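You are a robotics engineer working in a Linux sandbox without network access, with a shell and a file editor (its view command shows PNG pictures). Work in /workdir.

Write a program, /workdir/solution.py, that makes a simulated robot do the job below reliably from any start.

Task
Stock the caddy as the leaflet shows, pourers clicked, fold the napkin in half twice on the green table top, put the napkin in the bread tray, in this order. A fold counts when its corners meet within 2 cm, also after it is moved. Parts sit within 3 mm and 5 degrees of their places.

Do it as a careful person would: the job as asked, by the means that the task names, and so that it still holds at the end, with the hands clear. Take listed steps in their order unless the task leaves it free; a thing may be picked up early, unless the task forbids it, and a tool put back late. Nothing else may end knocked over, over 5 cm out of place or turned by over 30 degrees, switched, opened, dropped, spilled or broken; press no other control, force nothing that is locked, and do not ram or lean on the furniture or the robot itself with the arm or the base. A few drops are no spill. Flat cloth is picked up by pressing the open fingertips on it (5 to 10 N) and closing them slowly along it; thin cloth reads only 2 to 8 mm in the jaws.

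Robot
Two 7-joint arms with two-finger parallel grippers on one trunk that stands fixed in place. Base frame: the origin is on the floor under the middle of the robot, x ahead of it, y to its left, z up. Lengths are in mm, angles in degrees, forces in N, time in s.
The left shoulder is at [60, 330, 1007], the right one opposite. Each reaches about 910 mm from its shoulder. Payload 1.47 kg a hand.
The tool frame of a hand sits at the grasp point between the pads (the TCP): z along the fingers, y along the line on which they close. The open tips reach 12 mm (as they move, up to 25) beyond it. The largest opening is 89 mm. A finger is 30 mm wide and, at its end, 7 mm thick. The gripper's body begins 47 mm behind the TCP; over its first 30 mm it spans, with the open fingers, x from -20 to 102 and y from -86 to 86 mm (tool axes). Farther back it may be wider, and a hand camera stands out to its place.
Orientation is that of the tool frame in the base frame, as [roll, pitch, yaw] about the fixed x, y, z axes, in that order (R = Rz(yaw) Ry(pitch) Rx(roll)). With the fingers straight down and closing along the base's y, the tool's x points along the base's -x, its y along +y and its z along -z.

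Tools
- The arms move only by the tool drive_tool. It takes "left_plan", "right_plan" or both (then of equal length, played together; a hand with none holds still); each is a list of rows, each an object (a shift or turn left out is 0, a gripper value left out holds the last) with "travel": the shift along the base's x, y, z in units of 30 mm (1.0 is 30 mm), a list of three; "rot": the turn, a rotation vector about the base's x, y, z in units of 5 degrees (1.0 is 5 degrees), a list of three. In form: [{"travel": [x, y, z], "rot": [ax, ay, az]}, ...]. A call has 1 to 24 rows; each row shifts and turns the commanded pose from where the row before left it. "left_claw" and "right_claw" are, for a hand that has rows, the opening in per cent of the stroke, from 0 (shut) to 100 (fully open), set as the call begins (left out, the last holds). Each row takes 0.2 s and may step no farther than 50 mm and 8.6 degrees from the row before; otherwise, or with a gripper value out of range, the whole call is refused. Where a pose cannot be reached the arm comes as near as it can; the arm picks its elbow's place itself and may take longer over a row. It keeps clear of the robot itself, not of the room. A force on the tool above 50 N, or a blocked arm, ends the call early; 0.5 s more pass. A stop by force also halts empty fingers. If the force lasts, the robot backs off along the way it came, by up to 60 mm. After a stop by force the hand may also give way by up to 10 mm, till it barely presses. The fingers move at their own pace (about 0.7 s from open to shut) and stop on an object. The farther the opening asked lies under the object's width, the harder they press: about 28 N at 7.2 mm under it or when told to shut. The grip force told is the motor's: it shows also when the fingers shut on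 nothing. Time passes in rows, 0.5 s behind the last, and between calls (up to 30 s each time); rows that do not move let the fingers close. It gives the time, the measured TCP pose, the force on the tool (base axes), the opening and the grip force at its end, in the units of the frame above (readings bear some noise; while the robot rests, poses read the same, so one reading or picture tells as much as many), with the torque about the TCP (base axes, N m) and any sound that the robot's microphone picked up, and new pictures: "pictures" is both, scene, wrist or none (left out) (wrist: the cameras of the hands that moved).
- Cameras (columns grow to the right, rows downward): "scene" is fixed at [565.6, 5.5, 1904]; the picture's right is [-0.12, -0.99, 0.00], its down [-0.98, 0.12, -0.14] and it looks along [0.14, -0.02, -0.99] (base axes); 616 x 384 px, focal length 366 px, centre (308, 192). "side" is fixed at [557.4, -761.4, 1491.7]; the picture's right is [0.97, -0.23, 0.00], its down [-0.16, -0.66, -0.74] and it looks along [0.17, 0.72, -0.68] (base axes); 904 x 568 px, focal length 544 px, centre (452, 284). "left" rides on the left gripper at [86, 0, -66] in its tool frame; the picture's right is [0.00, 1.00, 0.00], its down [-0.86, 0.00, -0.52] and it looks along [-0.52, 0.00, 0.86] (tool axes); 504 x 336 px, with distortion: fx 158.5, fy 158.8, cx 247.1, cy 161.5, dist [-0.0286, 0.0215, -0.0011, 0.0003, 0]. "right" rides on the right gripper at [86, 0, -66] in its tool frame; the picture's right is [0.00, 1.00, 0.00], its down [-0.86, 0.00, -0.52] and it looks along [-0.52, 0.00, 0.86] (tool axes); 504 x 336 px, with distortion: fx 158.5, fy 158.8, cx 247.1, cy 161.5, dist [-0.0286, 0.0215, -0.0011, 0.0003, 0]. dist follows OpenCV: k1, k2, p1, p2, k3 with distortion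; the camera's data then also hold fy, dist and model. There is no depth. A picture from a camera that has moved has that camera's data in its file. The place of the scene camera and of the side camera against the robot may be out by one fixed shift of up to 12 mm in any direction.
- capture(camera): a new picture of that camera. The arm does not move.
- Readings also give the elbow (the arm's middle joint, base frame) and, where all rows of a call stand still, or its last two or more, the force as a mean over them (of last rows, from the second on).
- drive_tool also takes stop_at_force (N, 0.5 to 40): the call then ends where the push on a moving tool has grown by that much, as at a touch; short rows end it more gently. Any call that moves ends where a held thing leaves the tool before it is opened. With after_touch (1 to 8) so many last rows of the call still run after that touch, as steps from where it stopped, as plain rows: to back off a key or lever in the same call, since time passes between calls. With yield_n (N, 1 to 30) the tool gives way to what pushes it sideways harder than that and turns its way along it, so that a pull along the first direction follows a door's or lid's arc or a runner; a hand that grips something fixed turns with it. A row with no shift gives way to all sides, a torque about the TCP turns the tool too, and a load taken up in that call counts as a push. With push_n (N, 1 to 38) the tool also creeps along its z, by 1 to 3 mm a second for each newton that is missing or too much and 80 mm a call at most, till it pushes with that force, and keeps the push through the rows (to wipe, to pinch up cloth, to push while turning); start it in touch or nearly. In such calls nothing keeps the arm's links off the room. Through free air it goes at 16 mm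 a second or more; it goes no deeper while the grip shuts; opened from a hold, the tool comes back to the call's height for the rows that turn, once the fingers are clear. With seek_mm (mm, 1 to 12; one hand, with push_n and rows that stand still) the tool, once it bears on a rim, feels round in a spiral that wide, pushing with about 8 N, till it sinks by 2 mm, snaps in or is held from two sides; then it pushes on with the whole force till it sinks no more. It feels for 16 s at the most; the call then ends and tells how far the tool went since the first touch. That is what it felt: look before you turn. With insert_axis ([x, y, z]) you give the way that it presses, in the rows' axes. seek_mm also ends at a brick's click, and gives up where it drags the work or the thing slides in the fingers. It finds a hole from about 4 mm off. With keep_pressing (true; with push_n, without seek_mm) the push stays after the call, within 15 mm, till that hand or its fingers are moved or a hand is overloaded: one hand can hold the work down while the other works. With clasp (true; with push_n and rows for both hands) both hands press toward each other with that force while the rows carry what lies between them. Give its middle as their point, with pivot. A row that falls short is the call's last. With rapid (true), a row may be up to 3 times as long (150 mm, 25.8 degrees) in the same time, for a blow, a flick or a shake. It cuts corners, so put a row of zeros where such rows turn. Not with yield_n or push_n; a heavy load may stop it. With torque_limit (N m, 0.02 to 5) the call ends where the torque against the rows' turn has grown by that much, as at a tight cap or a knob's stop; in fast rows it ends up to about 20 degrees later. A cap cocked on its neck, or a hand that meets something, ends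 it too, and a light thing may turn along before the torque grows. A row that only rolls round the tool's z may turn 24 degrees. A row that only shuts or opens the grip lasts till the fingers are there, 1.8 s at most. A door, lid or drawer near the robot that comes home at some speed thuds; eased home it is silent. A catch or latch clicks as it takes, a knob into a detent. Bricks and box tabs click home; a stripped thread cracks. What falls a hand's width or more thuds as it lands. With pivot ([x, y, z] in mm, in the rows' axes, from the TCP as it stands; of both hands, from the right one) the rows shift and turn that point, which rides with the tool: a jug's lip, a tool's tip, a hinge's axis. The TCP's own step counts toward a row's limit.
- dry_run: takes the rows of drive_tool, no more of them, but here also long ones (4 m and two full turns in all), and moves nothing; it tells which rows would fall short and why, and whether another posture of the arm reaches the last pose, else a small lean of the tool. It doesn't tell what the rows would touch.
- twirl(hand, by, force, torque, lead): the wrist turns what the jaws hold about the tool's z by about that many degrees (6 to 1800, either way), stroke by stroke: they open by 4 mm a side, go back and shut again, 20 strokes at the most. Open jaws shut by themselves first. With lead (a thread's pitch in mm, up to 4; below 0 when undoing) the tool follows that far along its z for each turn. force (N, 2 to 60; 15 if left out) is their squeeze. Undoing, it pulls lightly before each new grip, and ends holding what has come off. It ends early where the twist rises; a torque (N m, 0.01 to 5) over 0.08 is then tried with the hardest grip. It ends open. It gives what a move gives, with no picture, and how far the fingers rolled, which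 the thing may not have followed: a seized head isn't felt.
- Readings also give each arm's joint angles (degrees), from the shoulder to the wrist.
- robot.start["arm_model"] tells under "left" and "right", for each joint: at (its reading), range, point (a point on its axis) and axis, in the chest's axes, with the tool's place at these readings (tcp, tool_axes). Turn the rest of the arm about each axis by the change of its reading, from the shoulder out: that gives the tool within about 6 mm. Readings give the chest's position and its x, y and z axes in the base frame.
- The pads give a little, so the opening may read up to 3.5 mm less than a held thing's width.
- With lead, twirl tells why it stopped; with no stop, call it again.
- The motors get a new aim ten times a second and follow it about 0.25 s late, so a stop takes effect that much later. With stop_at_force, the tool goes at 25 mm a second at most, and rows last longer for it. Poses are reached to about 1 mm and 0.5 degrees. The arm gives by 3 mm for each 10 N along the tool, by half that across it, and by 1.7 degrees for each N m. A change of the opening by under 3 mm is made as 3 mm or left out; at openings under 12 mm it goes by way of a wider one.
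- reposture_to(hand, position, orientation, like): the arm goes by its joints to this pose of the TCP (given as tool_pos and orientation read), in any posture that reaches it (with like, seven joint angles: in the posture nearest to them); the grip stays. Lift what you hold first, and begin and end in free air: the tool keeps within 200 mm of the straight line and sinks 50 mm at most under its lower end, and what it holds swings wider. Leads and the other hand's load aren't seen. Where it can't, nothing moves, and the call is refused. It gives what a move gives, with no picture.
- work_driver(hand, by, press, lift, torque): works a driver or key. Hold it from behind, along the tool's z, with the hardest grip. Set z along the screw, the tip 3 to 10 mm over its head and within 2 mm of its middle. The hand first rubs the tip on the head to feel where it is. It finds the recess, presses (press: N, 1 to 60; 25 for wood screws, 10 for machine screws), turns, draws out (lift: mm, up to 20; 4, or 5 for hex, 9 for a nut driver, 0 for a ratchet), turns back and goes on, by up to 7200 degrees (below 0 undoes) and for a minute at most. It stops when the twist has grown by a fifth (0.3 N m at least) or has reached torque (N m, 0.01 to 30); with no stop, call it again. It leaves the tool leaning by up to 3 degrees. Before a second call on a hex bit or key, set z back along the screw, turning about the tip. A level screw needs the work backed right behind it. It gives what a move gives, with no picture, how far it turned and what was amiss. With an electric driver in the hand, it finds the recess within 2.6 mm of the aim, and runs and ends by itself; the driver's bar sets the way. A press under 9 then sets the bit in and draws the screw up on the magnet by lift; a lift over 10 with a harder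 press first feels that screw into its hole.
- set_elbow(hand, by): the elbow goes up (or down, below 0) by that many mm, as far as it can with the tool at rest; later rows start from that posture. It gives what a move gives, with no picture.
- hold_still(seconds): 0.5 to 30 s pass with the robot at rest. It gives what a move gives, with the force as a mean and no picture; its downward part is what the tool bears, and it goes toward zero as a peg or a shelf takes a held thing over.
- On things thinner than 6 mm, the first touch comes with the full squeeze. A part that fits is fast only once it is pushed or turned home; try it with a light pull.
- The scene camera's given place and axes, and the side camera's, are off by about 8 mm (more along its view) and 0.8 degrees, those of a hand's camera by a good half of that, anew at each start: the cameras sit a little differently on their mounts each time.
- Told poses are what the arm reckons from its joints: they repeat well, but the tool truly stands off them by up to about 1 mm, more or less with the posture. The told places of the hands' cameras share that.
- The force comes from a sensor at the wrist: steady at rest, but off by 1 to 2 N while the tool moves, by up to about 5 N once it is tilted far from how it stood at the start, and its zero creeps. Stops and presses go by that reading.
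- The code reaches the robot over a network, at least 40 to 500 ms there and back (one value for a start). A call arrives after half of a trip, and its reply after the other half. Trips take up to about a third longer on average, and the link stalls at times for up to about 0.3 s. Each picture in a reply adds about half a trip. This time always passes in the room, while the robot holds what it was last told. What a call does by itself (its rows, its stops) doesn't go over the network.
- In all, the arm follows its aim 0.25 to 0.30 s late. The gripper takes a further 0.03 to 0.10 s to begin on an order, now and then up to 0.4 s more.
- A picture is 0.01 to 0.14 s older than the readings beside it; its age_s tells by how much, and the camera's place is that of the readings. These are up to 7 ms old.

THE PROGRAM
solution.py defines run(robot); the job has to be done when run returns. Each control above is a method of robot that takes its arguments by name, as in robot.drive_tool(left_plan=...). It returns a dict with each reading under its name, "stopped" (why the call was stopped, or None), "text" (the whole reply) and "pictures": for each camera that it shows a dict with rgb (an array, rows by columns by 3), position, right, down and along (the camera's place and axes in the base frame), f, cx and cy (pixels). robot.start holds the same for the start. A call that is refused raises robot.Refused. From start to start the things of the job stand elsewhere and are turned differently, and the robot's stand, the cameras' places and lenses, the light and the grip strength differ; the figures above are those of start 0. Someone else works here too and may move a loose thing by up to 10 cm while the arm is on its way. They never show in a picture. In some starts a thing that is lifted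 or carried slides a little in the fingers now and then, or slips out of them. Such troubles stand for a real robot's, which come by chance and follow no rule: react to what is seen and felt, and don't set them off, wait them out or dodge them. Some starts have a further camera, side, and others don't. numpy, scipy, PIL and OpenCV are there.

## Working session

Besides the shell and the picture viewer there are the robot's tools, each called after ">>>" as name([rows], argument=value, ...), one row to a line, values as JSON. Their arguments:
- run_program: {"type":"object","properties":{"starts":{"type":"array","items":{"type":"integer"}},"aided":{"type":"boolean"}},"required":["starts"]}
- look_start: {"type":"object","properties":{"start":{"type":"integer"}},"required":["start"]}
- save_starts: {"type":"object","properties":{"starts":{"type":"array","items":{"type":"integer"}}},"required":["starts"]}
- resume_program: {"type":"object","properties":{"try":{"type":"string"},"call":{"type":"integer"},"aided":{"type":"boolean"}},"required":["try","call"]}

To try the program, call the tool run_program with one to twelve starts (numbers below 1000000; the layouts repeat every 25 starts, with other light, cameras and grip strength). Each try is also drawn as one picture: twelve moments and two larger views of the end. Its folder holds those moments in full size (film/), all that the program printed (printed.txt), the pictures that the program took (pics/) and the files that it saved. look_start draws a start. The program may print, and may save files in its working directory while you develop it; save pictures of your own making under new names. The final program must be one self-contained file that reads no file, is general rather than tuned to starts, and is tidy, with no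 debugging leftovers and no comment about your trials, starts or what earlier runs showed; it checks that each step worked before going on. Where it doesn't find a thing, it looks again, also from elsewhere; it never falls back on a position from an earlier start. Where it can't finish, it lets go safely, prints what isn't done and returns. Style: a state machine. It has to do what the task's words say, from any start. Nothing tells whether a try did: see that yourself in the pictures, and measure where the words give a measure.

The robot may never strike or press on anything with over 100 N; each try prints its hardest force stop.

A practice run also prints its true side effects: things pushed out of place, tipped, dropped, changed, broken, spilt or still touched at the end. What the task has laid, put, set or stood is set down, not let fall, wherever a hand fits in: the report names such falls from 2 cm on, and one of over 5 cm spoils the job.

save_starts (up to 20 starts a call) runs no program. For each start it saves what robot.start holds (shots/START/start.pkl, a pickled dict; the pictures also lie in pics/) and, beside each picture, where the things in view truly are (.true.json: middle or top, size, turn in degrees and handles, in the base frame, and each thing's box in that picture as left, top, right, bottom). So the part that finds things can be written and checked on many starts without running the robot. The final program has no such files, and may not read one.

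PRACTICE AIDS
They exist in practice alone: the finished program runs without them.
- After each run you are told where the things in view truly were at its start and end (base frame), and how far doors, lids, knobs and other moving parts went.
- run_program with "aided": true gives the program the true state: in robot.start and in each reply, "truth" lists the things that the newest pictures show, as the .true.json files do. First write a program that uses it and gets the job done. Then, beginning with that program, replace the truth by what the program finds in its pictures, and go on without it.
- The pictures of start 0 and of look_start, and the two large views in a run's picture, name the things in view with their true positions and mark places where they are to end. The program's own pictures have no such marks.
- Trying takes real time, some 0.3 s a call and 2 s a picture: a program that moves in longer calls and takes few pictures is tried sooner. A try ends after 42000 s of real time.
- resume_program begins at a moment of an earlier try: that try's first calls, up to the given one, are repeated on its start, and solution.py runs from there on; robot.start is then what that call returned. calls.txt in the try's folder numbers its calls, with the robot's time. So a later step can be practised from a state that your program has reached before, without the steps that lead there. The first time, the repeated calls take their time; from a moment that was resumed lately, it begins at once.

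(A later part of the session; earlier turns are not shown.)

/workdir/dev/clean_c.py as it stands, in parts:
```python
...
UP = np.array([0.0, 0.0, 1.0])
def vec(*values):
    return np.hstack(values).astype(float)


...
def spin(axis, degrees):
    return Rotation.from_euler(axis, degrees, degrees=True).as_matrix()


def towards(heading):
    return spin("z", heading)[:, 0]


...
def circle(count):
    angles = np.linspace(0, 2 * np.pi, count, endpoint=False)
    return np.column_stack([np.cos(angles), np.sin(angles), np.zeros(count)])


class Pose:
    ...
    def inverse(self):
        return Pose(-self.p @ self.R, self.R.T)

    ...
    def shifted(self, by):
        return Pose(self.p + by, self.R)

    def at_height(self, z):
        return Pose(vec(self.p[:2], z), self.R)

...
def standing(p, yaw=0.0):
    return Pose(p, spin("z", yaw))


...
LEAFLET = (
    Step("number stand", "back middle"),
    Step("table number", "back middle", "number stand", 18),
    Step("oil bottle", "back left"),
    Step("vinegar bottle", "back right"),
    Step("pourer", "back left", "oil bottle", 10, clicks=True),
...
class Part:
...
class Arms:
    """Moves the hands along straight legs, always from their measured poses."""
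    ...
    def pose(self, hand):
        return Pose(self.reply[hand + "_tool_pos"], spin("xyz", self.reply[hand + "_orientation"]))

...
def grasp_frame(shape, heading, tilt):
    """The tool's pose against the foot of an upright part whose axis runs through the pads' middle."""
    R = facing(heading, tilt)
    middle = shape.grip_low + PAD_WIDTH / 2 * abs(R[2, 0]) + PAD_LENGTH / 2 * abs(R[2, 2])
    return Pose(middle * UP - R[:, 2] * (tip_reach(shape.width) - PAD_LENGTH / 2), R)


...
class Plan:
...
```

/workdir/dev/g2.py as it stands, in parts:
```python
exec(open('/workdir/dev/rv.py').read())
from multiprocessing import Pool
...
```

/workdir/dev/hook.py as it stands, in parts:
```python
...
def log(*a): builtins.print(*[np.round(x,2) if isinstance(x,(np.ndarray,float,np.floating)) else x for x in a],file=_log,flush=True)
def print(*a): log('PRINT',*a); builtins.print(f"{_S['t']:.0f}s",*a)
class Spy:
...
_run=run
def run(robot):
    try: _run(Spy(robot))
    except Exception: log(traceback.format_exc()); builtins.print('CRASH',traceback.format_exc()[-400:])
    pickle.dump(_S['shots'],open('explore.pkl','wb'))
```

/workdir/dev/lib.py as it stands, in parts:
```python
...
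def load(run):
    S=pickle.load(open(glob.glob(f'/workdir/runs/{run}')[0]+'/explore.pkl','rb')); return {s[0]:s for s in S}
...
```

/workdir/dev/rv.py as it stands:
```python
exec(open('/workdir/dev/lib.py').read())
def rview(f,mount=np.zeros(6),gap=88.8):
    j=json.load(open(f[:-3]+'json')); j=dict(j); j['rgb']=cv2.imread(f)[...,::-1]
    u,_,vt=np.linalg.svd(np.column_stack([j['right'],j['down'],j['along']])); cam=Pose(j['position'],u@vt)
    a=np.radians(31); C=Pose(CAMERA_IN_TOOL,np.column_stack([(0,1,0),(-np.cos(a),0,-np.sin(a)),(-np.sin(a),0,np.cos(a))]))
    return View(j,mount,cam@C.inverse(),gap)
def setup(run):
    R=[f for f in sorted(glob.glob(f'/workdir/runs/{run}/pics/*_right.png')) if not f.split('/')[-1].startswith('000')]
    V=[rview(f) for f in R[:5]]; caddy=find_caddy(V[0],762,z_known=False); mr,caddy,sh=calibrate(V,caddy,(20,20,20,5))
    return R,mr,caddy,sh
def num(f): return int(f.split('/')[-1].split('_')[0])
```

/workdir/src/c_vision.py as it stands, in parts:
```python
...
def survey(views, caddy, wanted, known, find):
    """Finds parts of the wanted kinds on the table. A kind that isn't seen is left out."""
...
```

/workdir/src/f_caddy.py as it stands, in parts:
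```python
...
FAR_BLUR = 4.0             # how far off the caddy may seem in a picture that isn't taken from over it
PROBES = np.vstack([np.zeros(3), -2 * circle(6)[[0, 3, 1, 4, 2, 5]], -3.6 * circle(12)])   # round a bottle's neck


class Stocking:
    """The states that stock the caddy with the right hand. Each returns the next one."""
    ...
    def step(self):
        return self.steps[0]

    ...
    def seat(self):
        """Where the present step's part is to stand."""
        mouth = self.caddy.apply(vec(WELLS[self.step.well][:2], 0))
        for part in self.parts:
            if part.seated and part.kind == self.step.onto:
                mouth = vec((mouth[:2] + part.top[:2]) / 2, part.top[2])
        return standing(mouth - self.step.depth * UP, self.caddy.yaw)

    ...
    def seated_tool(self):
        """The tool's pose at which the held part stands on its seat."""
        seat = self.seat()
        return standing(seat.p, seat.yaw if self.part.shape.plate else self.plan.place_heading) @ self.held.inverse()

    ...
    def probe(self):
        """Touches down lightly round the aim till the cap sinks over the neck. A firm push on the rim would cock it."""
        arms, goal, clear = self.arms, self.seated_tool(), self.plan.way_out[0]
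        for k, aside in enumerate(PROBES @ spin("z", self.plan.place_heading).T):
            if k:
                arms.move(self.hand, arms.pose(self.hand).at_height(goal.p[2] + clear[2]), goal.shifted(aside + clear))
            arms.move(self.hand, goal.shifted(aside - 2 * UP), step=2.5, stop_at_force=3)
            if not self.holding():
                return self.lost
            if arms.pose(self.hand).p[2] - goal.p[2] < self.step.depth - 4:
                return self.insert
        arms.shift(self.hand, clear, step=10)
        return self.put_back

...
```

>>> run_program(starts=[182,183,181,185,180,179,178,175], aided=true)

```text
start 182: the program ran to its end; ended at 315 s after 238 calls; force stops 0; side effects: none; picture: runs/034_start182/film.png
truly, at the start (base frame, mm): oil bottle middle [693.0, -120.0, 790.0], turned -74.0 degrees; number stand middle [675.0, -200.0, 800.0], turned -77.0 degrees; vinegar bottle middle [770.0, -376.0, 790.0], turned -105.0 degrees; salt shaker middle [623.0, -131.0, 772.0], turned -104.0 degrees; toothpick pot middle [634.0, -377.0, 767.0], turned -91.0 degrees; pepper shaker middle [709.0, -285.0, 772.0], turned -106.0 degrees; toothpick cover middle [625.0, -313.0, 756.0], turned -63.0 degrees; table number middle [569.0, -405.0, 769.0], turned -92.0 degrees; pourer middle [527.0, -85.0, 760.0], turned -101.0 degrees; pourer middle [579.0, -225.0, 760.0], turned -83.0 degrees; napkin middle [735.0, 99.0, 740.0], its own corners [[561.0, 279.0, 741.0], [559.0, -65.0, 741.0], [900.0, -73.0, 741.0], [903.0, 270.0, 741.0]], 100% lying open; green table top top [925.0, 100.0, 740.0], turned -90.0 degrees; bread tray top [748.0, 453.0, 746.0], turned -122.0 degrees; cruet caddy middle [810.0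, -225.0, 751.0], turned -90.0 degrees
truly, at the end (base frame, mm): oil bottle middle [838.0, -164.0, 798.0], turned -111.0 degrees; number stand middle [838.0, -224.0, 808.0], turned -89.0 degrees; vinegar bottle middle [837.0, -284.0, 798.0], turned -82.0 degrees; salt shaker middle [623.0, -131.0, 772.0], turned -104.0 degrees; toothpick pot middle [634.0, -377.0, 767.0], turned -91.0 degrees; pepper shaker middle [709.0, -285.0, 772.0], turned -106.0 degrees; toothpick cover middle [625.0, -313.0, 756.0], turned -63.0 degrees; table number middle [838.0, -224.0, 879.0], turned -90.0 degrees; pourer middle [911.0, -154.0, 749.0], turned 172.0 degrees; pourer middle [838.0, -164.0, 858.0], turned -121.0 degrees; napkin middle [735.0, 99.0, 740.0], its own corners [[561.0, 279.0, 741.0], [559.0, -65.0, 741.0], [900.0, -73.0, 741.0], [903.0, 270.0, 741.0]], 100% lying open; green table top top [925.0, 100.0, 740.0], turned -90.0 degrees; bread tray top [748.0, 453.0, 746.0], turned -122.0 degrees; cruet caddy middle [810.0, -225.0, 751.0], turned -90.0 degrees; leaflet middle [1147.0, -177.0, 873.0], turned -87.0 degrees; bread tray middle [748.0, 453.0, 757.0], turned -122.0 degrees
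290s The pourer is not in its place.
312s Stopped: could not find room to take the pourer. Not done: the pourer (back right), the toothpick pot (front middle), the toothpick cover (front middle), the salt shaker (front left), the pepper shaker (front right), the first fold, the second fold, laying the napkin in the tray

start 183: the program ran to its end; ended at 277 s after 219 calls; force stops 0; side effects: none; picture: runs/034_start183/film.png
truly, at the start (base frame, mm): oil bottle middle [701.0, -128.0, 790.0], turned -67.0 degrees; number stand middle [706.0, -209.0, 800.0], turned -123.0 degrees; vinegar bottle middle [694.0, -297.0, 790.0], turned -63.0 degrees; salt shaker middle [610.0, -98.0, 772.0], turned -101.0 degrees; toothpick pot middle [705.0, -415.0, 767.0], turned -119.0 degrees; pepper shaker middle [635.0, -216.0, 772.0], turned -80.0 degrees; toothpick cover middle [558.0, -262.0, 756.0], turned -69.0 degrees; table number middle [596.0, -332.0, 769.0], turned -78.0 degrees; pourer middle [627.0, -158.0, 760.0], turned -99.0 degrees; pourer middle [575.0, -158.0, 760.0], turned -92.0 degrees; napkin middle [735.0, 99.0, 740.0], its own corners [[561.0, 279.0, 741.0], [559.0, -65.0, 741.0], [900.0, -73.0, 741.0], [903.0, 270.0, 741.0]], 100% lying open; green table top top [925.0, 100.0, 740.0], turned -90.0 degrees; bread tray top [702.0, 464.0, 746.0], turned -59.0 degrees
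truly, at the end (base frame, mm): oil bottle middle [838.0, -164.0, 798.0], turned -102.0 degrees; number stand middle [837.0, -225.0, 808.0], turned -134.0 degrees; vinegar bottle middle [839.0, -284.0, 798.0], turned -49.0 degrees; salt shaker middle [610.0, -98.0, 772.0], turned -101.0 degrees; toothpick pot middle [705.0, -415.0, 767.0], turned -119.0 degrees; pepper shaker middle [635.0, -216.0, 772.0], turned -80.0 degrees; toothpick cover middle [558.0, -262.0, 756.0], turned -69.0 degrees; table number middle [838.0, -224.0, 879.0], turned -89.0 degrees; pourer middle [839.0, -284.0, 858.0], turned -4.0 degrees; pourer middle [838.0, -164.0, 858.0], turned -137.0 degrees; napkin middle [735.0, 99.0, 740.0], its own corners [[561.0, 279.0, 741.0], [559.0, -65.0, 741.0], [900.0, -73.0, 741.0], [903.0, 270.0, 741.0]], 100% lying open; green table top top [925.0, 100.0, 740.0], turned -90.0 degrees; bread tray top [702.0, 464.0, 746.0], turned -59.0 degrees; cruet caddy middle [810.0, -225.0, 751.0], turned -90.0 degrees; leaflet middle [1064.0, -154.0, 873.0], turned -89.0 degrees; bread tray middle [702.0, 464.0, 757.0], turned -59.0 degrees
276s The caddy is stocked, and the napkin lies folded in the bread tray.

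start 181: the program ran to its end; ended at 475 s after 330 calls; force stops 0; side effects: none; picture: runs/034_start181/film.png
truly, at the start (base frame, mm): oil bottle middle [675.0, -168.0, 790.0], turned -110.0 degrees; number stand middle [693.0, -234.0, 800.0], turned -87.0 degrees; vinegar bottle middle [683.0, -303.0, 790.0], turned -126.0 degrees; salt shaker middle [605.0, -148.0, 772.0], turned -107.0 degrees; toothpick pot middle [674.0, -369.0, 767.0], turned -85.0 degrees; pepper shaker middle [609.0, -225.0, 772.0], turned -90.0 degrees; toothpick cover middle [598.0, -297.0, 756.0], turned -83.0 degrees; table number middle [660.0, -442.0, 769.0], turned -125.0 degrees; pourer middle [536.0, -131.0, 760.0], turned -65.0 degrees; pourer middle [669.0, -103.0, 760.0], turned -117.0 degrees; napkin middle [735.0, 99.0, 740.0], its own corners [[561.0, 279.0, 741.0], [559.0, -65.0, 741.0], [900.0, -73.0, 741.0], [903.0, 270.0, 741.0]], 100% lying open; green table top top [925.0, 100.0, 740.0], turned -90.0 degrees; bread tray top [697.0, 468.0, 746.0], turned -57.0 degrees; cruet caddy middle [810.0, -225.0, 751.0], turned -90.0 degrees
truly, at the end (base frame, mm): oil bottle middle [839.0, -164.0, 798.0], turned -142.0 degrees; number stand middle [837.0, -225.0, 808.0], turned -96.0 degrees; vinegar bottle middle [838.0, -284.0, 798.0], turned -110.0 degrees; salt shaker middle [605.0, -148.0, 772.0], turned -107.0 degrees; toothpick pot middle [674.0, -369.0, 767.0], turned -85.0 degrees; pepper shaker middle [609.0, -225.0, 772.0], turned -90.0 degrees; toothpick cover middle [598.0, -297.0, 756.0], turned -83.0 degrees; table number middle [837.0, -224.0, 879.0], turned -90.0 degrees; pourer middle [838.0, -284.0, 858.0], turned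 -61.0 degrees; pourer middle [839.0, -164.0, 858.0], turned -168.0 degrees; napkin middle [735.0, 99.0, 740.0], its own corners [[561.0, 279.0, 741.0], [559.0, -65.0, 741.0], [900.0, -73.0, 741.0], [903.0, 270.0, 741.0]], 100% lying open; green table top top [925.0, 100.0, 740.0], turned -90.0 degrees; bread tray top [697.0, 468.0, 746.0], turned -57.0 degrees; cruet caddy middle [810.0, -225.0, 751.0], turned -90.0 degrees; leaflet middle [1059.0, -242.0, 873.0], turned -95.0 degrees; bread tray middle [697.0, 468.0, 757.0], turned -57.0 degrees
475s The caddy is stocked, and the napkin lies folded in the bread tray.

start 185: the program ran to its end; ended at 433 s after 285 calls; force stops 0; side effects: none; picture: runs/034_start185/film.png
truly, at the start (base frame, mm): oil bottle middle [704.0, -147.0, 790.0], turned -105.0 degrees; number stand middle [694.0, -216.0, 800.0], turned -94.0 degrees; vinegar bottle middle [686.0, -330.0, 790.0], turned -77.0 degrees; salt shaker middle [599.0, -95.0, 772.0], turned -77.0 degrees; toothpick pot middle [736.0, -406.0, 767.0], turned -81.0 degrees; pepper shaker middle [626.0, -204.0, 772.0], turned -115.0 degrees; toothpick cover middle [536.0, -270.0, 756.0], turned -80.0 degrees; table number middle [586.0, -377.0, 769.0], turned -59.0 degrees; pourer middle [540.0, -77.0, 760.0], turned -75.0 degrees; pourer middle [624.0, -270.0, 760.0], turned -121.0 degrees; napkin middle [735.0, 99.0, 740.0], its own corners [[561.0, 279.0, 741.0], [559.0, -65.0, 741.0], [900.0, -73.0, 741.0], [903.0, 270.0, 741.0]], 100% lying open; green table top top [925.0, 100.0, 740.0], turned -90.0 degrees; bread tray top [658.0, 450.0, 746.0], turned -102.0 degrees
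truly, at the end (base frame, mm): oil bottle middle [839.0, -164.0, 798.0], turned -139.0 degrees; number stand middle [837.0, -225.0, 808.0], turned -101.0 degrees; vinegar bottle middle [839.0, -285.0, 798.0], turned -60.0 degrees; salt shaker middle [599.0, -95.0, 772.0], turned -77.0 degrees; toothpick pot middle [736.0, -406.0, 767.0], turned -81.0 degrees; pepper shaker middle [626.0, -204.0, 772.0], turned -115.0 degrees; toothpick cover middle [536.0, -270.0, 756.0], turned -80.0 degrees; table number middle [838.0, -225.0, 879.0], turned -90.0 degrees; pourer middle [839.0, -164.0, 858.0], turned -129.0 degrees; pourer middle [839.0, -285.0, 858.0], turned -121.0 degrees; napkin middle [735.0, 99.0, 740.0], its own corners [[561.0, 279.0, 741.0], [559.0, -65.0, 741.0], [900.0, -73.0, 741.0], [903.0, 270.0, 741.0]], 100% lying open; green table top top [925.0, 100.0, 740.0], turned -90.0 degrees; bread tray top [658.0, 450.0, 746.0], turned -102.0 degrees; cruet caddy middle [810.0, -225.0, 751.0], turned -90.0 degrees; bread tray middle [658.0, 450.0, 757.0], turned -102.0 degrees
199s The vinegar bottle has slid in the jaws.
433s The caddy is stocked, and the napkin lies folded in the bread tray.

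start 180: the program ran to its end; ended at 376 s after 299 calls; force stops 0; side effects: none; picture: runs/034_start180/film.png
truly, at the start (base frame, mm): oil bottle middle [689.0, -120.0, 790.0], turned -99.0 degrees; number stand middle [696.0, -189.0, 800.0], turned -60.0 degrees; vinegar bottle middle [741.0, -389.0, 790.0], turned -87.0 degrees; salt shaker middle [604.0, -99.0, 772.0], turned -99.0 degrees; toothpick pot middle [635.0, -391.0, 767.0], turned -84.0 degrees; pepper shaker middle [622.0, -223.0, 772.0], turned -94.0 degrees; toothpick cover middle [611.0, -289.0, 756.0], turned -111.0 degrees; table number middle [562.0, -402.0, 769.0], turned -117.0 degrees; pourer middle [547.0, -144.0, 760.0], turned -106.0 degrees; pourer middle [602.0, -173.0, 760.0], turned -99.0 degrees; napkin middle [735.0, 99.0, 740.0], its own corners [[561.0, 279.0, 741.0], [559.0, -65.0, 741.0], [900.0, -73.0, 741.0], [903.0, 270.0, 741.0]], 100% lying open; green table top top [925.0, 100.0, 740.0], turned -90.0 degrees; bread tray top [751.0, 496.0, 746.0], turned -60.0 degrees
truly, at the end (base frame, mm): oil bottle middle [839.0, -165.0, 798.0], turned -135.0 degrees; number stand middle [838.0, -225.0, 808.0], turned -73.0 degrees; vinegar bottle middle [838.0, -284.0, 798.0], turned -64.0 degrees; salt shaker middle [604.0, -99.0, 772.0], turned -99.0 degrees; toothpick pot middle [635.0, -391.0, 767.0], turned -84.0 degrees; pepper shaker middle [622.0, -223.0, 772.0], turned -94.0 degrees; toothpick cover middle [611.0, -289.0, 756.0], turned -111.0 degrees; table number middle [838.0, -225.0, 879.0], turned -90.0 degrees; pourer middle [839.0, -165.0, 858.0], turned -145.0 degrees; pourer middle [838.0, -284.0, 858.0], turned 1.0 degrees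; napkin middle [735.0, 99.0, 740.0], its own corners [[561.0, 279.0, 741.0], [559.0, -65.0, 741.0], [900.0, -73.0, 741.0], [903.0, 270.0, 741.0]], 100% lying open; green table top top [925.0, 100.0, 740.0], turned -90.0 degrees; bread tray top [751.0, 496.0, 746.0], turned -60.0 degrees; cruet caddy middle [810.0, -225.0, 751.0], turned -90.0 degrees; leaflet middle [1058.0, -86.0, 873.0], turned -93.0 degrees
376s The caddy is stocked, and the napkin lies folded in the bread tray.

start 179: the program ran to its end; ended at 504 s after 310 calls; force stops 0; side effects: none; picture: runs/034_start179/film.png
truly, at the start (base frame, mm): oil bottle middle [675.0, -139.0, 790.0], turned -67.0 degrees; number stand middle [704.0, -211.0, 800.0], turned -106.0 degrees; vinegar bottle middle [691.0, -348.0, 790.0], turned -100.0 degrees; salt shaker middle [609.0, -137.0, 772.0], turned -83.0 degrees; toothpick pot middle [621.0, -260.0, 767.0], turned -106.0 degrees; pepper shaker middle [678.0, -285.0, 772.0], turned -95.0 degrees; toothpick cover middle [545.0, -236.0, 756.0], turned -103.0 degrees; table number middle [552.0, -400.0, 769.0], turned -77.0 degrees; pourer middle [526.0, -97.0, 760.0], turned -83.0 degrees; pourer middle [546.0, -164.0, 760.0], turned -88.0 degrees; napkin middle [735.0, 99.0, 740.0], its own corners [[561.0, 279.0, 741.0], [559.0, -65.0, 741.0], [900.0, -73.0, 741.0], [903.0, 270.0, 741.0]], 100% lying open; green table top top [925.0, 100.0, 740.0], turned -90.0 degrees; bread tray top [721.0, 447.0, 746.0], turned -98.0 degrees; bread tray middle [721.0, 447.0, 757.0], turned -98.0 degrees
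truly, at the end (base frame, mm): oil bottle middle [837.0, -165.0, 798.0], turned -102.0 degrees; number stand middle [838.0, -224.0, 808.0], turned -116.0 degrees; vinegar bottle middle [840.0, -284.0, 798.0], turned -31.0 degrees; salt shaker middle [609.0, -137.0, 772.0], turned -83.0 degrees; toothpick pot middle [621.0, -260.0, 767.0], turned -106.0 degrees; pepper shaker middle [678.0, -285.0, 772.0], turned -95.0 degrees; toothpick cover middle [545.0, -236.0, 756.0], turned -103.0 degrees; table number middle [838.0, -224.0, 879.0], turned -90.0 degrees; pourer middle [840.0, -284.0, 858.0], turned -82.0 degrees; pourer middle [837.0, -165.0, 858.0], turned -134.0 degrees; napkin middle [735.0, 99.0, 740.0], its own corners [[561.0, 279.0, 741.0], [559.0, -65.0, 741.0], [900.0, -73.0, 741.0], [903.0, 270.0, 741.0]], 100% lying open; green table top top [925.0, 100.0, 740.0], turned -90.0 degrees; bread tray top [721.0, 447.0, 746.0], turned -98.0 degrees; cruet caddy middle [810.0, -225.0, 751.0], turned -90.0 degrees; leaflet middle [1049.0, -164.0, 873.0], turned -79.0 degrees; bread tray middle [721.0, 447.0, 757.0], turned -98.0 degrees
504s The caddy is stocked, and the napkin lies folded in the bread tray.

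start 178: the program ran to its end; ended at 523 s after 323 calls; force stops 0; side effects: none; picture: runs/034_start178/film.png
truly, at the start (base frame, mm): oil bottle middle [683.0, -133.0, 790.0], turned -88.0 degrees; number stand middle [682.0, -261.0, 800.0], turned -76.0 degrees; vinegar bottle middle [764.0, -376.0, 790.0], turned -102.0 degrees; salt shaker middle [625.0, -149.0, 772.0], turned -98.0 degrees; toothpick pot middle [671.0, -358.0, 767.0], turned -83.0 degrees; pepper shaker middle [613.0, -246.0, 772.0], turned -96.0 degrees; toothpick cover middle [543.0, -240.0, 756.0], turned -103.0 degrees; table number middle [596.0, -400.0, 769.0], turned -79.0 degrees; pourer middle [627.0, -92.0, 760.0], turned -118.0 degrees; pourer middle [544.0, -128.0, 760.0], turned -58.0 degrees; napkin middle [735.0, 99.0, 740.0], its own corners [[561.0, 279.0, 741.0], [559.0, -65.0, 741.0], [900.0, -73.0, 741.0], [903.0, 270.0, 741.0]], 100% lying open; green table top top [925.0, 100.0, 740.0], turned -90.0 degrees; bread tray top [765.0, 440.0, 746.0], turned -75.0 degrees
truly, at the end (base frame, mm): oil bottle middle [837.0, -166.0, 798.0], turned -123.0 degrees; number stand middle [838.0, -225.0, 808.0], turned -81.0 degrees; vinegar bottle middle [839.0, -284.0, 798.0], turned -81.0 degrees; salt shaker middle [625.0, -149.0, 772.0], turned -98.0 degrees; toothpick pot middle [671.0, -358.0, 767.0], turned -83.0 degrees; pepper shaker middle [613.0, -246.0, 772.0], turned -96.0 degrees; toothpick cover middle [543.0, -240.0, 756.0], turned -103.0 degrees; table number middle [837.0, -225.0, 879.0], turned -90.0 degrees; pourer middle [839.0, -284.0, 858.0], turned -23.0 degrees; pourer middle [837.0, -166.0, 858.0], turned -105.0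 degrees; napkin middle [735.0, 99.0, 740.0], its own corners [[561.0, 279.0, 741.0], [559.0, -65.0, 741.0], [900.0, -73.0, 741.0], [903.0, 270.0, 741.0]], 100% lying open; green table top top [925.0, 100.0, 740.0], turned -90.0 degrees; bread tray top [765.0, 440.0, 746.0], turned -75.0 degrees; cruet caddy middle [810.0, -225.0, 751.0], turned -90.0 degrees
522s The caddy is stocked, and the napkin lies folded in the bread tray.

start 175: the program ran to its end; ended at 357 s after 239 calls; force stops 0; side effects: none; picture: runs/034_start175/film.png
truly, at the start (base frame, mm): oil bottle middle [706.0, -123.0, 790.0], turned -102.0 degrees; number stand middle [679.0, -226.0, 800.0], turned -114.0 degrees; vinegar bottle middle [758.0, -397.0, 790.0], turned -83.0 degrees; salt shaker middle [623.0, -99.0, 772.0], turned -64.0 degrees; toothpick pot middle [645.0, -377.0, 767.0], turned -102.0 degrees; pepper shaker middle [618.0, -257.0, 772.0], turned -88.0 degrees; toothpick cover middle [543.0, -253.0, 756.0], turned -99.0 degrees; table number middle [658.0, -436.0, 769.0], turned -109.0 degrees; pourer middle [626.0, -168.0, 760.0], turned -90.0 degrees; pourer middle [554.0, -150.0, 760.0], turned -65.0 degrees; napkin middle [735.0, 99.0, 740.0], its own corners [[561.0, 279.0, 741.0], [559.0, -65.0, 741.0], [900.0, -73.0, 741.0], [903.0, 270.0, 741.0]], 100% lying open; green table top top [925.0, 100.0, 740.0], turned -90.0 degrees; bread tray top [760.0, 420.0, 746.0], turned -80.0 degrees
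truly, at the end (base frame, mm): oil bottle middle [836.0, -164.0, 798.0], turned -140.0 degrees; number stand middle [836.0, -225.0, 808.0], turned -123.0 degrees; vinegar bottle middle [838.0, -285.0, 798.0], turned -58.0 degrees; salt shaker middle [623.0, -99.0, 772.0], turned -64.0 degrees; toothpick pot middle [645.0, -377.0, 767.0], turned -102.0 degrees; pepper shaker middle [618.0, -257.0, 772.0], turned -88.0 degrees; toothpick cover middle [543.0, -253.0, 756.0], turned -99.0 degrees; table number middle [836.0, -224.0, 879.0], turned -90.0 degrees; pourer middle [836.0, -164.0, 858.0], turned -129.0 degrees; pourer middle [838.0, -285.0, 858.0], turned -58.0 degrees; napkin middle [735.0, 99.0, 740.0], its own corners [[561.0, 279.0, 741.0], [559.0, -65.0, 741.0], [900.0, -73.0, 741.0], [903.0, 270.0, 741.0]], 100% lying open; green table top top [925.0, 100.0, 740.0], turned -90.0 degrees; bread tray top [760.0, 420.0, 746.0], turned -80.0 degrees; cruet caddy middle [809.0, -225.0, 751.0], turned -90.0 degrees; bread tray middle [760.0, 420.0, 757.0], turned -80.0 degrees
202s The vinegar bottle has slid in the jaws.
356s The caddy is stocked, and the napkin lies folded in the bread tray.
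```

```bash
cd /workdir; for s in 182 183 181 185 180 179 178 175; do echo "== $s"; grep -E 'MODE|TRUE|take_off' runs/034_start$s/log.txt | sed 's/    TRUE //; s/\[ 8[0-9. -]*\]//' | cut -c1-130; done
```

```text
== 182
MODE {'m': ('old', 3, 0)}
before probe  h -27 32 [('oil', [838, -164, 798], 0), ('pou', [841, -165, 878], 0)]
before click  h -27 32 [('oil', [837, -165, 799], 2), ('pou', [836, -167, 861], 2)]
after click True  h -27 32 [('oil', [838, -164, 798], 0), ('pou', [838, -164, 858], 0)]
before probe  h 27 32 [('vin', [838, -285, 798], 0), ('pou', [840, -283, 879], 0)]
before click  h 27 32 [('vin', [838, -285, 798], 0), ('pou', [847, -282, 861], 29)]
after click False  h 27 32 [('vin', [837, -284, 798], 0), ('pou', [846, -270, 857], 49)]
== 183
MODE {'m': ('old', 1.5, 0)}
before probe  h -27 32 [('oil', [838, -164, 798], 0), ('pou', [838, -162, 879], 3)]
before click  h -27 32 [('oil', [838, -164, 798], 0), ('pou', [838, -164, 859], 0)]
after click True  h -27 32 [('oil', [838, -164, 798], 0), ('pou', [838, -164, 858], 0)]
before probe  h 36 25 [('vin', [838, -284, 798], 0), ('pou', [841, -284, 877], 0)]
before click  h 36 25 [('vin', [838, -284, 798], 0), ('pou', [842, -284, 861], 12)]
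after click True  h 36 25 [('vin', [839, -284, 798], 0), ('pou', [839, -284, 858], 0)]
== 181
MODE {'m': ('new', -3, 0)}
before probe  h -27 32 [('oil', [839, -165, 798], 0), ('pou', [834, -162, 879], 0)]
probes 19.5 put_back
before probe  h -27 32 [('oil', [839, -165, 798], 0), ('pou', [835, -163, 878], 0)]
probes 14.0 insert
before click  h -27 32 [('oil', [839, -165, 798], 0), ('pou', [839, -164, 859], 0)]
after click True  h -27 32 [('oil', [839, -164, 798], 0), ('pou', [839, -164, 858], 0)]
before probe  h 27 32 [('vin', [838, -284, 798], 0), ('pou', [834, -286, 879], 0)]
probes 14.0 insert
before click  h 27 32 [('vin', [838, -284, 798], 0), ('pou', [838, -285, 859], 0)]
after click True  h 27 32 [('vin', [838, -284, 798], 0), ('pou', [838, -284, 858], 0)]
== 185
MODE {'m': ('new', 3, 0)}
before probe  h -27 32 [('oil', [838, -165, 798], 0), ('pou', [841, -166, 879], 0)]
probes 8.0 insert
before click  h -27 32 [('oil', [838, -165, 798], 0), ('pou', [838, -164, 859], 0)]
after click True  h -27 32 [('oil', [839, -165, 798], 0), ('pou', [839, -165, 858], 0)]
before probe  h 27 32 [('vin', [838, -285, 798], 0), ('pou', [842, -285, 878], 0)]
probes 19.0 insert
before click  h 27 32 [('vin', [838, -285, 798], 0), ('pou', [839, -285, 859], 0)]
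after click True  h 27 32 [('vin', [839, -285, 798], 0), ('pou', [839, -285, 858], 0)]
== 180
MODE {'m': ('new', 0, 2.5)}
before probe  h -18 40 [('oil', [838, -166, 798], 0), ('pou', [838, -164, 878], 1)]
probes 6.0 insert
before click  h -18 40 [('oil', [838, -165, 798], 0), ('pou', [839, -165, 859], 0)]
after click True  h -18 40 [('oil', [839, -165, 798], 0), ('pou', [839, -165, 858], 0)]
before probe  h 18 40 [('vin', [837, -285, 798], 0), ('pou', [836, -282, 878], 0)]
probes 19.5 put_back
before probe  h 36 25 [('vin', [838, -285, 798], 0), ('pou', [836, -283, 878], 0)]
probes 6.0 insert
before click  h 36 25 [('vin', [838, -284, 798], 0), ('pou', [838, -284, 859], 0)]
after click True  h 36 25 [('vin', [838, -284, 798], 0), ('pou', [838, -284, 858], 0)]
== 179
MODE {'m': ('new', 2, -2)}
before probe  h -27 32 [('oil', [837, -164, 798], 0), ('pou', [839, -165, 878], 0)]
probes 2.0 insert
before probe  h 27 32 [('vin', [839, -284, 798], 0), ('pou', [841, -287, 878], 0)]
probes 19.5 put_back
before probe  h 27 32 [('vin', [839, -284, 798], 0), ('pou', [842, -286, 878], 0)]
probes 18.0 insert
before click  h 27 32 [('vin', [840, -284, 798], 0), ('pou', [840, -284, 859], 0)]
after click True  h 27 32 [('vin', [840, -284, 798], 0), ('pou', [840, -284, 858], 0)]
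== 178
MODE {'m': ('new', -1.5, 1.5)}
before probe  h -27 32 [('oil', [838, -165, 798], 0), ('pou', [836, -162, 878], 0)]
probes 19.5 put_back
before probe  h -27 32 [('oil', [838, -165, 798], 0), ('pou', [836, -162, 878], 0)]
probes 13.0 insert
before probe  h 27 32 [('vin', [838, -284, 798], 0), ('pou', [835, -283, 878], 0)]
probes 13.0 insert
before click  h 27 32 [('vin', [839, -284, 798], 0), ('pou', [838, -284, 859], 0)]
after click True  h 27 32 [('vin', [839, -284, 798], 0), ('pou', [839, -284, 858], 0)]
== 175
MODE {'m': ('new', 0, 0)}
before probe  h -26 32 [('oil', [836, -164, 798], 0), ('pou', [836, -163, 877], 5)]
probes 1.0 insert
before click  h -26 32 [('oil', [836, -164, 798], 0), ('pou', [835, -163, 859], 0)]
after click True  h -26 32 [('oil', [836, -164, 798], 0), ('pou', [836, -163, 858], 0)]
before probe  h 27 32 [('vin', [837, -284, 798], 0), ('pou', [837, -285, 878], 0)]
probes 1.0 insert
before click  h 27 32 [('vin', [837, -284, 798], 0), ('pou', [837, -284, 859], 0)]
after click True  h 27 32 [('vin', [838, -285, 798], 0), ('pou', [838, -285, 858], 0)]
```

```bash
cd /workdir && python3 - <<'EOF'
import re,numpy as np,cv2
im=np.full((640,1280,3),255,np.uint8); k=0; 
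for s in (181,185,180,179,178):
    L=open(f'runs/034_start{s}/log.txt').read().split('\n'); cur=None; last=None
    for l in L:
        m=re.search(r'#\d+ [\d.]+ r \d+ (.*)\[([-\d., ]+)\] F',l)
        if m: last=np.array(eval(m.group(2)))
        if 'TRUE before probe' in l:
            t=eval(l[l.index("[('"):]); d=np.array(t[1][1][:2])-t[0][1][:2]; cur=[]; base=last.copy(); aim=base[:2]-d
        elif 'TRUE probes' in l:
            P=np.array(cur); ok='insert' in l
            print(s,'need',-d,'ok',ok,'last',np.round(P[-1,:2]-aim,1),'nearest misses',np.sort(np.linalg.norm(P[:len(P)-ok,:2]-aim,axis=1))[:3].round(1),'depths',np.sort(base[2]-P[:,2])[[0,len(P)//2,-2,-1]].round(1))
            if k<8 and len(P)>7:
                o=np.array([160+320*(k%4),160+320*(k//4)]); k+=1
                cv2.circle(im,tuple(int(v) for v in o+25*(aim-base[:2])),25,(0,180,0),1)
                for i,p in enumerate(P): cv2.putText(im,str(i),tuple(int(v) for v in o+25*(p[:2]-base[:2])+(-6,5)),0,0.45,(0,0,255) if ok and i==len(P)-1 else (0,0,0),1)
            cur=None
        elif cur is not None and m and 'stop_at' in m.group(1): cur.append(last)
cv2.imwrite('view/a.png',im)
EOF
awk '/Stocking.probe/{n++} n==1' runs/034_start178/log.txt | grep ' r ' | sed -n '1,10p' | cut -c1-100; python3 -c "
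import pickle
S=pickle.load(open('/workdir/runs/034_start178/explore.pkl','rb'))
print([s[3]['right_moment'] for s in S[18:30]])"
```

```text
181 need [ 5 -3] ok False last [-7.2  7.4] nearest misses [2.5 3.1 3.5] depths [10.7 10.9 11.8 12.8]
181 need [ 4 -2] ok True last [-0.6  0.8] nearest misses [2.6 2.7 4. ] depths [ 9.6 10.  11.  18.6]
181 need [4 2] ok True last [-0.5 -1. ] nearest misses [1.3 2.3 2.6] depths [11.1 11.3 13.3 19.5]
185 need [-3  1] ok True last [0.5 0.3] nearest misses [1.9 2.4 3. ] depths [10.9 11.1 12.2 19.7]
185 need [-4  0] ok True last [ 0.2 -0.1] nearest misses [1.8 2.  2.1] depths [10.2 10.4 12.2 19. ]
180 need [ 0 -2] ok True last [0.4 0.1] nearest misses [1.1 2.3 2.6] depths [ 9.8 10.4 12.7 18.7]
180 need [ 1 -3] ok False last [-4.5  2.5] nearest misses [0.5 1.2 1.3] depths [ 9.9 10.1 11.9 12.1]
180 need [ 2 -2] ok True last [-0.2  0.8] nearest misses [2.  3.7 3.7] depths [ 9.8 10.3 11.1 18.7]
179 need [-2  1] ok True last [0.2 0. ] nearest misses [2.1] depths [10.8 18.4 10.8 18.4]
179 need [-2  3] ok False last [-2.  -2.5] nearest misses [0.3 0.9 2.1] depths [10.  10.4 12.4 12.5]
179 need [-3  2] ok True last [ 0.7 -0.7] nearest misses [1.8 2.3 2.8] depths [ 9.8 10.  11.4 18.6]
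178 need [ 2 -3] ok False last [-4.   7.4] nearest misses [0.2 1.4 1.6] depths [ 9.3  9.7 11.3 11.9]
178 need [ 2 -3] ok True last [ 0.2 -1.2] nearest misses [1.8 1.9 1.9] depths [ 9.6  9.9 11.4 18.1]
178 need [ 3 -1] ok True last [1.1 0.7] nearest misses [0.6 1.1 1.5] depths [ 9.8 10.4 12.2 18.5]
  #165 252.6 r 9 {'stop_at_force': 3} [835.0, -161.5, 877.6] F [-0.2, 0.0, 0.2] gap 23.5 stopped in 
  #166 253.8 r 2  [832.2, -158.7, 888.4] F [-0.5, 0.0, 0.1] gap 23.5  
  #167 256.1 r 9 {'stop_at_force': 3} [832.7, -159.1, 877.9] F [-0.2, 0.5, 1.1] gap 23.5 stopped in 
  #168 257.4 r 2  [835.7, -161.4, 888.0] F [0.1, -0.5, 0.3] gap 23.5  
  #169 259.8 r 9 {'stop_at_force': 3} [836.4, -162.3, 876.5] F [-0.5, -0.3, 0.7] gap 23.5 stopped in
  #170 261.0 r 2  [832.8, -161.3, 888.4] F [-0.1, -0.5, 0.3] gap 23.5  
  #171 263.2 r 9 {'stop_at_force': 3} [832.8, -161.0, 878.0] F [-0.5, -0.1, 0.4] gap 23.5 stopped in
  #172 264.5 r 2  [835.3, -159.7, 887.8] F [-0.1, 0.0, 0.4] gap 23.5  
  #173 266.7 r 9 {'stop_at_force': 3} [836.3, -159.9, 878.0] F [-0.6, -0.2, 0.6] gap 23.5 stopped in
  #174 267.9 r 2  [834.5, -162.3, 888.1] F [-0.6, -0.2, -0.1] gap 23.5  
[[-0.01, -0.03, 0.0], [0.0, -0.09, 0.0], [-0.02, -0.02, -0.01], [0.03, -0.06, 0.02], [0.02, -0.03, 0.01], [0.01, -0.1, -0.01], [-0.05, -0.12, -0.02], [0.02, -0.01, 0.02], [0.05, -0.06, 0.03], [0.03, -0.07, 0.02], [0.01, -0.02, 0.0], [0.03, -0.04, -0.01]]
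```

View /workdir/view/a.png

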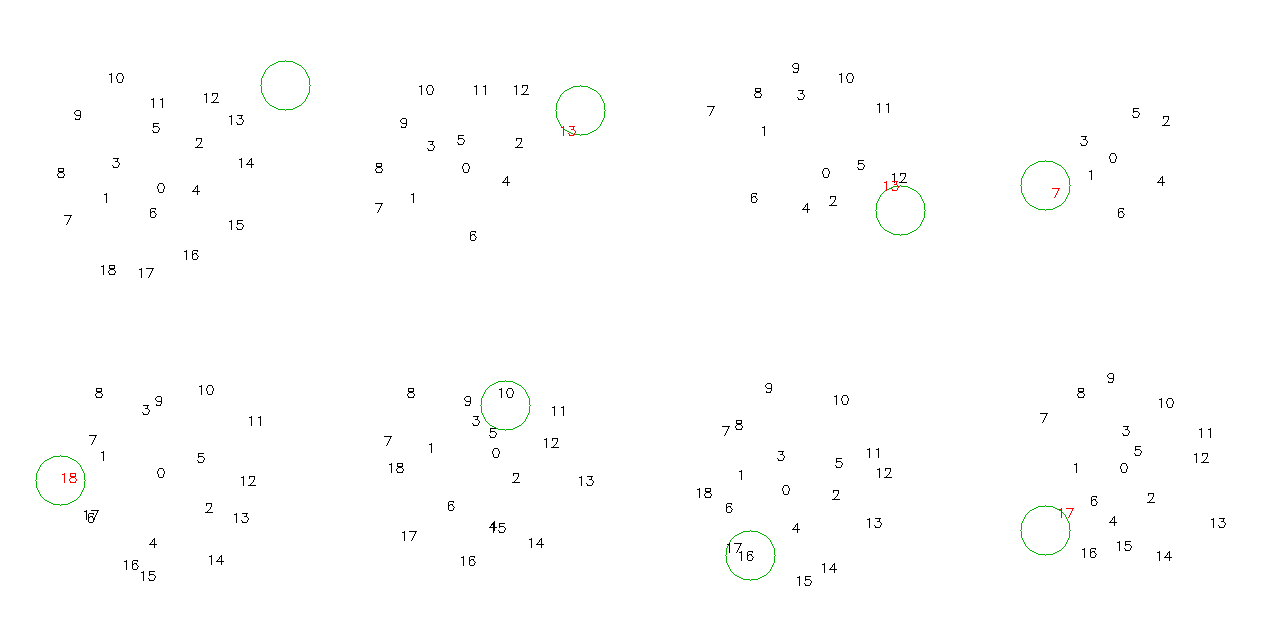

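```bash
cd /workdir && python3 - <<'EOF'
def sub(f,a,b):
    s=open(f).read(); assert s.count(a)==1,(f,a,s.count(a)); open(f,'w').write(s.replace(a,b))
f='src/f_caddy.py'
sub(f,'''PROBES = np.vstack([np.zeros(3), -2 * circle(6)[[0, 3, 1, 4, 2, 5]], -3.6 * circle(12)])   # round a bottle's neck
''','''PROBES = [0.75 * math.sqrt(k) * towards(137.5 * k) for k in range(36)]   # spread evenly round an aim, nearest first
''')
sub(f,'''enumerate(PROBES @ spin("z", self.plan.place_heading).T)''','enumerate(PROBES)')
EOF
cat > dev/g3.py <<'EOF'
exec(open('/workdir/dev/rv.py').read())
R,mr,caddy,sh=setup('032_start183'); N={num(f):f for f in R}
parts=survey([rview(N[i],mr) for i in (30,32,35,37,39)],caddy,[s.kind for s in LEAFLET],[],find_upright)
loose=[(p.kind,p.pose.p.round(2).tolist()) for p in parts if p.kind in('toothpick pot','toothpick cover','salt shaker','pepper shaker')]
tool=rview(N[220],mr).tool; print(loose,tool.p,tool.yaw,tool.lean)
open('/workdir/dev/_r2.py','w').write(f'''

def run(robot):
    robot=Spy(robot); arms=Arms(robot); s=Stocking(arms)
    arms.mounts['right']=vec({mr.tolist()}); s.caddy=standing({caddy.p.tolist()},{caddy.yaw})
    while len(s.steps)>5:
        s.parts.append(Part(s.step.kind,s.seat(),True)); s.steps.pop(0)
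    s.parts+=[Part(k.replace('salt','pepper'),standing(p)) for k,p in {loose} if k!='pepper shaker']
    s.part=Part('pourer',s.seat()); s.parts.append(s.part)
    h=36.0; clear=20*UP; s.plan=Plan(9,9,25,0,h,[clear,clear+55*UP,clear+110*UP-45*towards(h)])
    s.held=grasp_frame(s.part.shape,h,25).inverse()@standing(np.zeros(3),h)
    s.first_look=type('V',(),dict(tool=Pose({tool.p.tolist()},np.array({tool.R.tolist()}))))
    end=s.seated_tool().shifted(s.plan.way_out[1]); s.trail=[s.first_look.tool.at_height(965),end.at_height(965),end]
    s.tries['click the pourer',5]=2
    state=s.check
    try:
        while state: state=state()
        print('stocked')
    except Exception: log(traceback.format_exc()); builtins.print('CRASH',traceback.format_exc()[-400:])
''')
EOF
python3 dev/g3.py && dev/build.sh dev/hook.py dev/_r2.py
```

```text
[('toothpick pot', [707.67, -414.53, 740.15]), ('salt shaker', [611.52, -97.44, 740.15]), ('pepper shaker', [636.51, -216.85, 740.15]), ('toothpick cover', [559.31, -260.85, 740.15])] [ 628.46 -153.47  770.77] -72.91055077196576 155.15500498185892
2168 solution.py
```

>>> resume_program(try="032_start183", call=232, aided=true)

```text
start 183: the program ran to its end; ended at 770 s after 341 calls; force stops 0; side effects: none; picture: runs/035_start183/film.png
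truly, at the start (base frame, mm): oil bottle middle [701.0, -128.0, 790.0], turned -67.0 degrees; number stand middle [706.0, -209.0, 800.0], turned -123.0 degrees; vinegar bottle middle [694.0, -297.0, 790.0], turned -63.0 degrees; salt shaker middle [610.0, -98.0, 772.0], turned -101.0 degrees; toothpick pot middle [705.0, -415.0, 767.0], turned -119.0 degrees; pepper shaker middle [635.0, -216.0, 772.0], turned -80.0 degrees; toothpick cover middle [558.0, -262.0, 756.0], turned -69.0 degrees; table number middle [596.0, -332.0, 769.0], turned -78.0 degrees; pourer middle [627.0, -158.0, 760.0], turned -99.0 degrees; pourer middle [575.0, -158.0, 760.0], turned -92.0 degrees; napkin middle [735.0, 99.0, 740.0], its own corners [[561.0, 279.0, 741.0], [559.0, -65.0, 741.0], [900.0, -73.0, 741.0], [903.0, 270.0, 741.0]], 100% lying open; green table top top [925.0, 100.0, 740.0], turned -90.0 degrees; bread tray top [702.0, 464.0, 746.0], turned -59.0 degrees
truly, at the end (base frame, mm): oil bottle middle [838.0, -165.0, 798.0], turned -96.0 degrees; number stand middle [839.0, -224.0, 808.0], turned -134.0 degrees; vinegar bottle middle [839.0, -285.0, 798.0], turned -49.0 degrees; salt shaker middle [777.0, -164.0, 780.0], turned -133.0 degrees; toothpick pot middle [778.0, -224.0, 775.0], turned -120.0 degrees; pepper shaker middle [636.0, -218.0, 772.0], turned -79.0 degrees; toothpick cover middle [778.0, -224.0, 792.0], turned -77.0 degrees; table number middle [839.0, -224.0, 879.0], turned -89.0 degrees; pourer middle [839.0, -285.0, 858.0], turned -156.0 degrees; pourer middle [838.0, -165.0, 858.0], turned -120.0 degrees; napkin middle [735.0, 99.0, 740.0], its own corners [[561.0, 279.0, 741.0], [559.0, -65.0, 741.0], [900.0, -73.0, 741.0], [903.0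, 270.0, 741.0]], 100% lying open; green table top top [925.0, 100.0, 740.0], turned -90.0 degrees; bread tray top [702.0, 464.0, 746.0], turned -59.0 degrees; cruet caddy middle [811.0, -225.0, 751.0], turned -90.0 degrees; bread tray middle [702.0, 464.0, 757.0], turned -59.0 degrees
321s The pourer has not clicked.
CRASH                     ~~~~~^^
  File "solution.py", line 2129, in g
    r=f(s)
  File "solution.py", line 1287, in find_parts
    if self.attempt(f"find the {self.step.kind}", 6) > 2 and self.missing(self.parts):
       ~~~~~~~~~~~~^^^^^^^^^^^^^^^^^^^^^^^^^^^^^^^^^
  File "solution.py", line 1186, in attempt
    raise Trouble(f"could not {what}")
<run_path>.Trouble: could not find the pepper shaker
```

```bash
cd /workdir; f=$(ls -d runs/035*); echo $f; awk '/Stocking.take_off/{on=1} /Stocking.choose/{on=0} on' $f/log.txt | cut -c1-140 | head -24; grep -E '^Stocking|survey|CLOSE' $f/log.txt | sed 's/Stocking.//; s/ Plan.*//' | cut -c1-150 | tr '\n' ';' | cut -c1-2600
```

```text
runs/035_start183
Stocking.take_off pourer
PRINT The pourer has not clicked.
  #6 323.3 r 8 {'stop_at_force': 4} [839.9, -284.2, 870.9] F [0.1, 0.2, 0.0] gap 31.4  
  #7 324.4 r 1  [839.9, -285.0, 871.3] F [-0.1, 0.9, 0.1] gap 23.7  
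  #8 325.8 r 4  [839.3, -284.7, 878.8] F [0.0, 0.4, -0.1] gap 23.7  
  #9 327.1 r 3  [839.8, -285.0, 898.4] F [0.2, 0.8, -0.4] gap 23.7  
Stocking.put_back pourer
  #10 332.7 r 24  [628.2, -153.3, 877.0] F [-0.1, 0.4, 0.0] gap 23.7  
  #11 333.9 r 3  [628.3, -153.0, 805.6] F [-0.1, 0.6, -0.1] gap 23.7  
  #12 336.9 r 11 {'stop_at_force': 3} [627.6, -153.8, 771.1] F [-0.5, 0.5, 0.5] gap 23.7 stopped in row 11 (right hand): the force on the to
  #13 338.0 r 1  [627.6, -153.8, 771.0] F [-0.1, 0.6, -0.4] gap 35.5  
check pourer;take_off pourer;put_back pourer;choose pourer;take pourer;find_parts pourer;    survey ('pourer', [628.0, -151.0], 0, 1.9);    survey ('pourer', [628.0, -151.0], 0, 2.0);examine pourer;    CLOSE pourer was [ 627.76 -151.    760.15] 0 now [ 628.32 -151.39  760.15] 0 0 true ([626.0, -152.0, 760.0], 0, -105.0);choose pourer;take pourer;lift pourer;carry pourer;aim pourer;probe pourer;insert pourer;click pourer;withdraw pourer;check pourer;choose toothpick pot;take toothpick pot;lift toothpick pot;carry toothpick pot;aim toothpick pot;insert toothpick pot;withdraw toothpick pot;check toothpick pot;choose toothpick cover;take toothpick cover;lift toothpick cover;carry toothpick cover;aim toothpick cover;insert toothpick cover;withdraw toothpick cover;check toothpick cover;choose salt shaker;find_parts salt shaker;    survey;    survey;examine salt shaker;choose salt shaker;find_parts salt shaker;    survey;    survey;examine salt shaker;choose salt shaker;find_parts salt shaker;    survey ('salt shaker', [612.0, -98.0], 0, 1.7) ('pepper shaker', [637.0, -218.0], 0, 0.8);examine salt shaker;    CLOSE salt shaker was [611.7  -97.61 772.64] 0 now [612.28 -96.89 772.64] 0 0 true ([610.0, -98.0, 772.0], 0, -101.0);    CLOSE pepper shaker was [ 636.76 -218.25  772.65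] 0 now None true ([636.0, -218.0, 772.0], 0, -79.0);choose salt shaker;take salt shaker;lift salt shaker;carry salt shaker;aim salt shaker;insert salt shaker;withdraw salt shaker;check salt shaker;choose pepper shaker;find_parts pepper shaker;    survey ('pepper shaker', [637.0, -219.0], 0, 1.4);examine pepper shaker;    CLOSE pepper shaker was [ 637.19 -218.68  772.65] 0 now None true ([636.0, -218.0, 772.0], 0, -79.0);choose pepper shaker;find_parts pepper shaker;    survey ('pepper shaker', [637.0, -218.0], 0, 0.9);examine pepper shaker;    CLOSE pepper shaker was [ 636.75 -218.47  772.65] 0 now None true ([636.0, -218.0, 772.0], 0, -79.0);choose pepper shaker;find_parts pepper shaker;    survey ('pepper shaker', [637.0, -219.0], 0, 1.5);examine pepper shaker;    CLOSE pepper shaker was [ 637.14 -218.95  772.65] 0 now None true ([636.0, -218.0, 772.0], 0, -79.0);choose pepper shaker;find_parts pepper shaker;    survey ('pepper shaker', [637.0, -218.0], 0, 0.8);examine pepper shaker;    CLOSE pepper shaker was [ 636.82 -218.18  772.65] 0 now None true ([636.0, -218.0, 772.0], 0, -79.0);choose pepper shaker;find_parts pepper shaker;    survey ('pepper shaker', [637.0, -219.0], 0, 1.2);examine pepper shaker;    CLOSE pepper shaker was [ 637.02 -218.71  772.65] 0 now None true ([636.0, -218
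```

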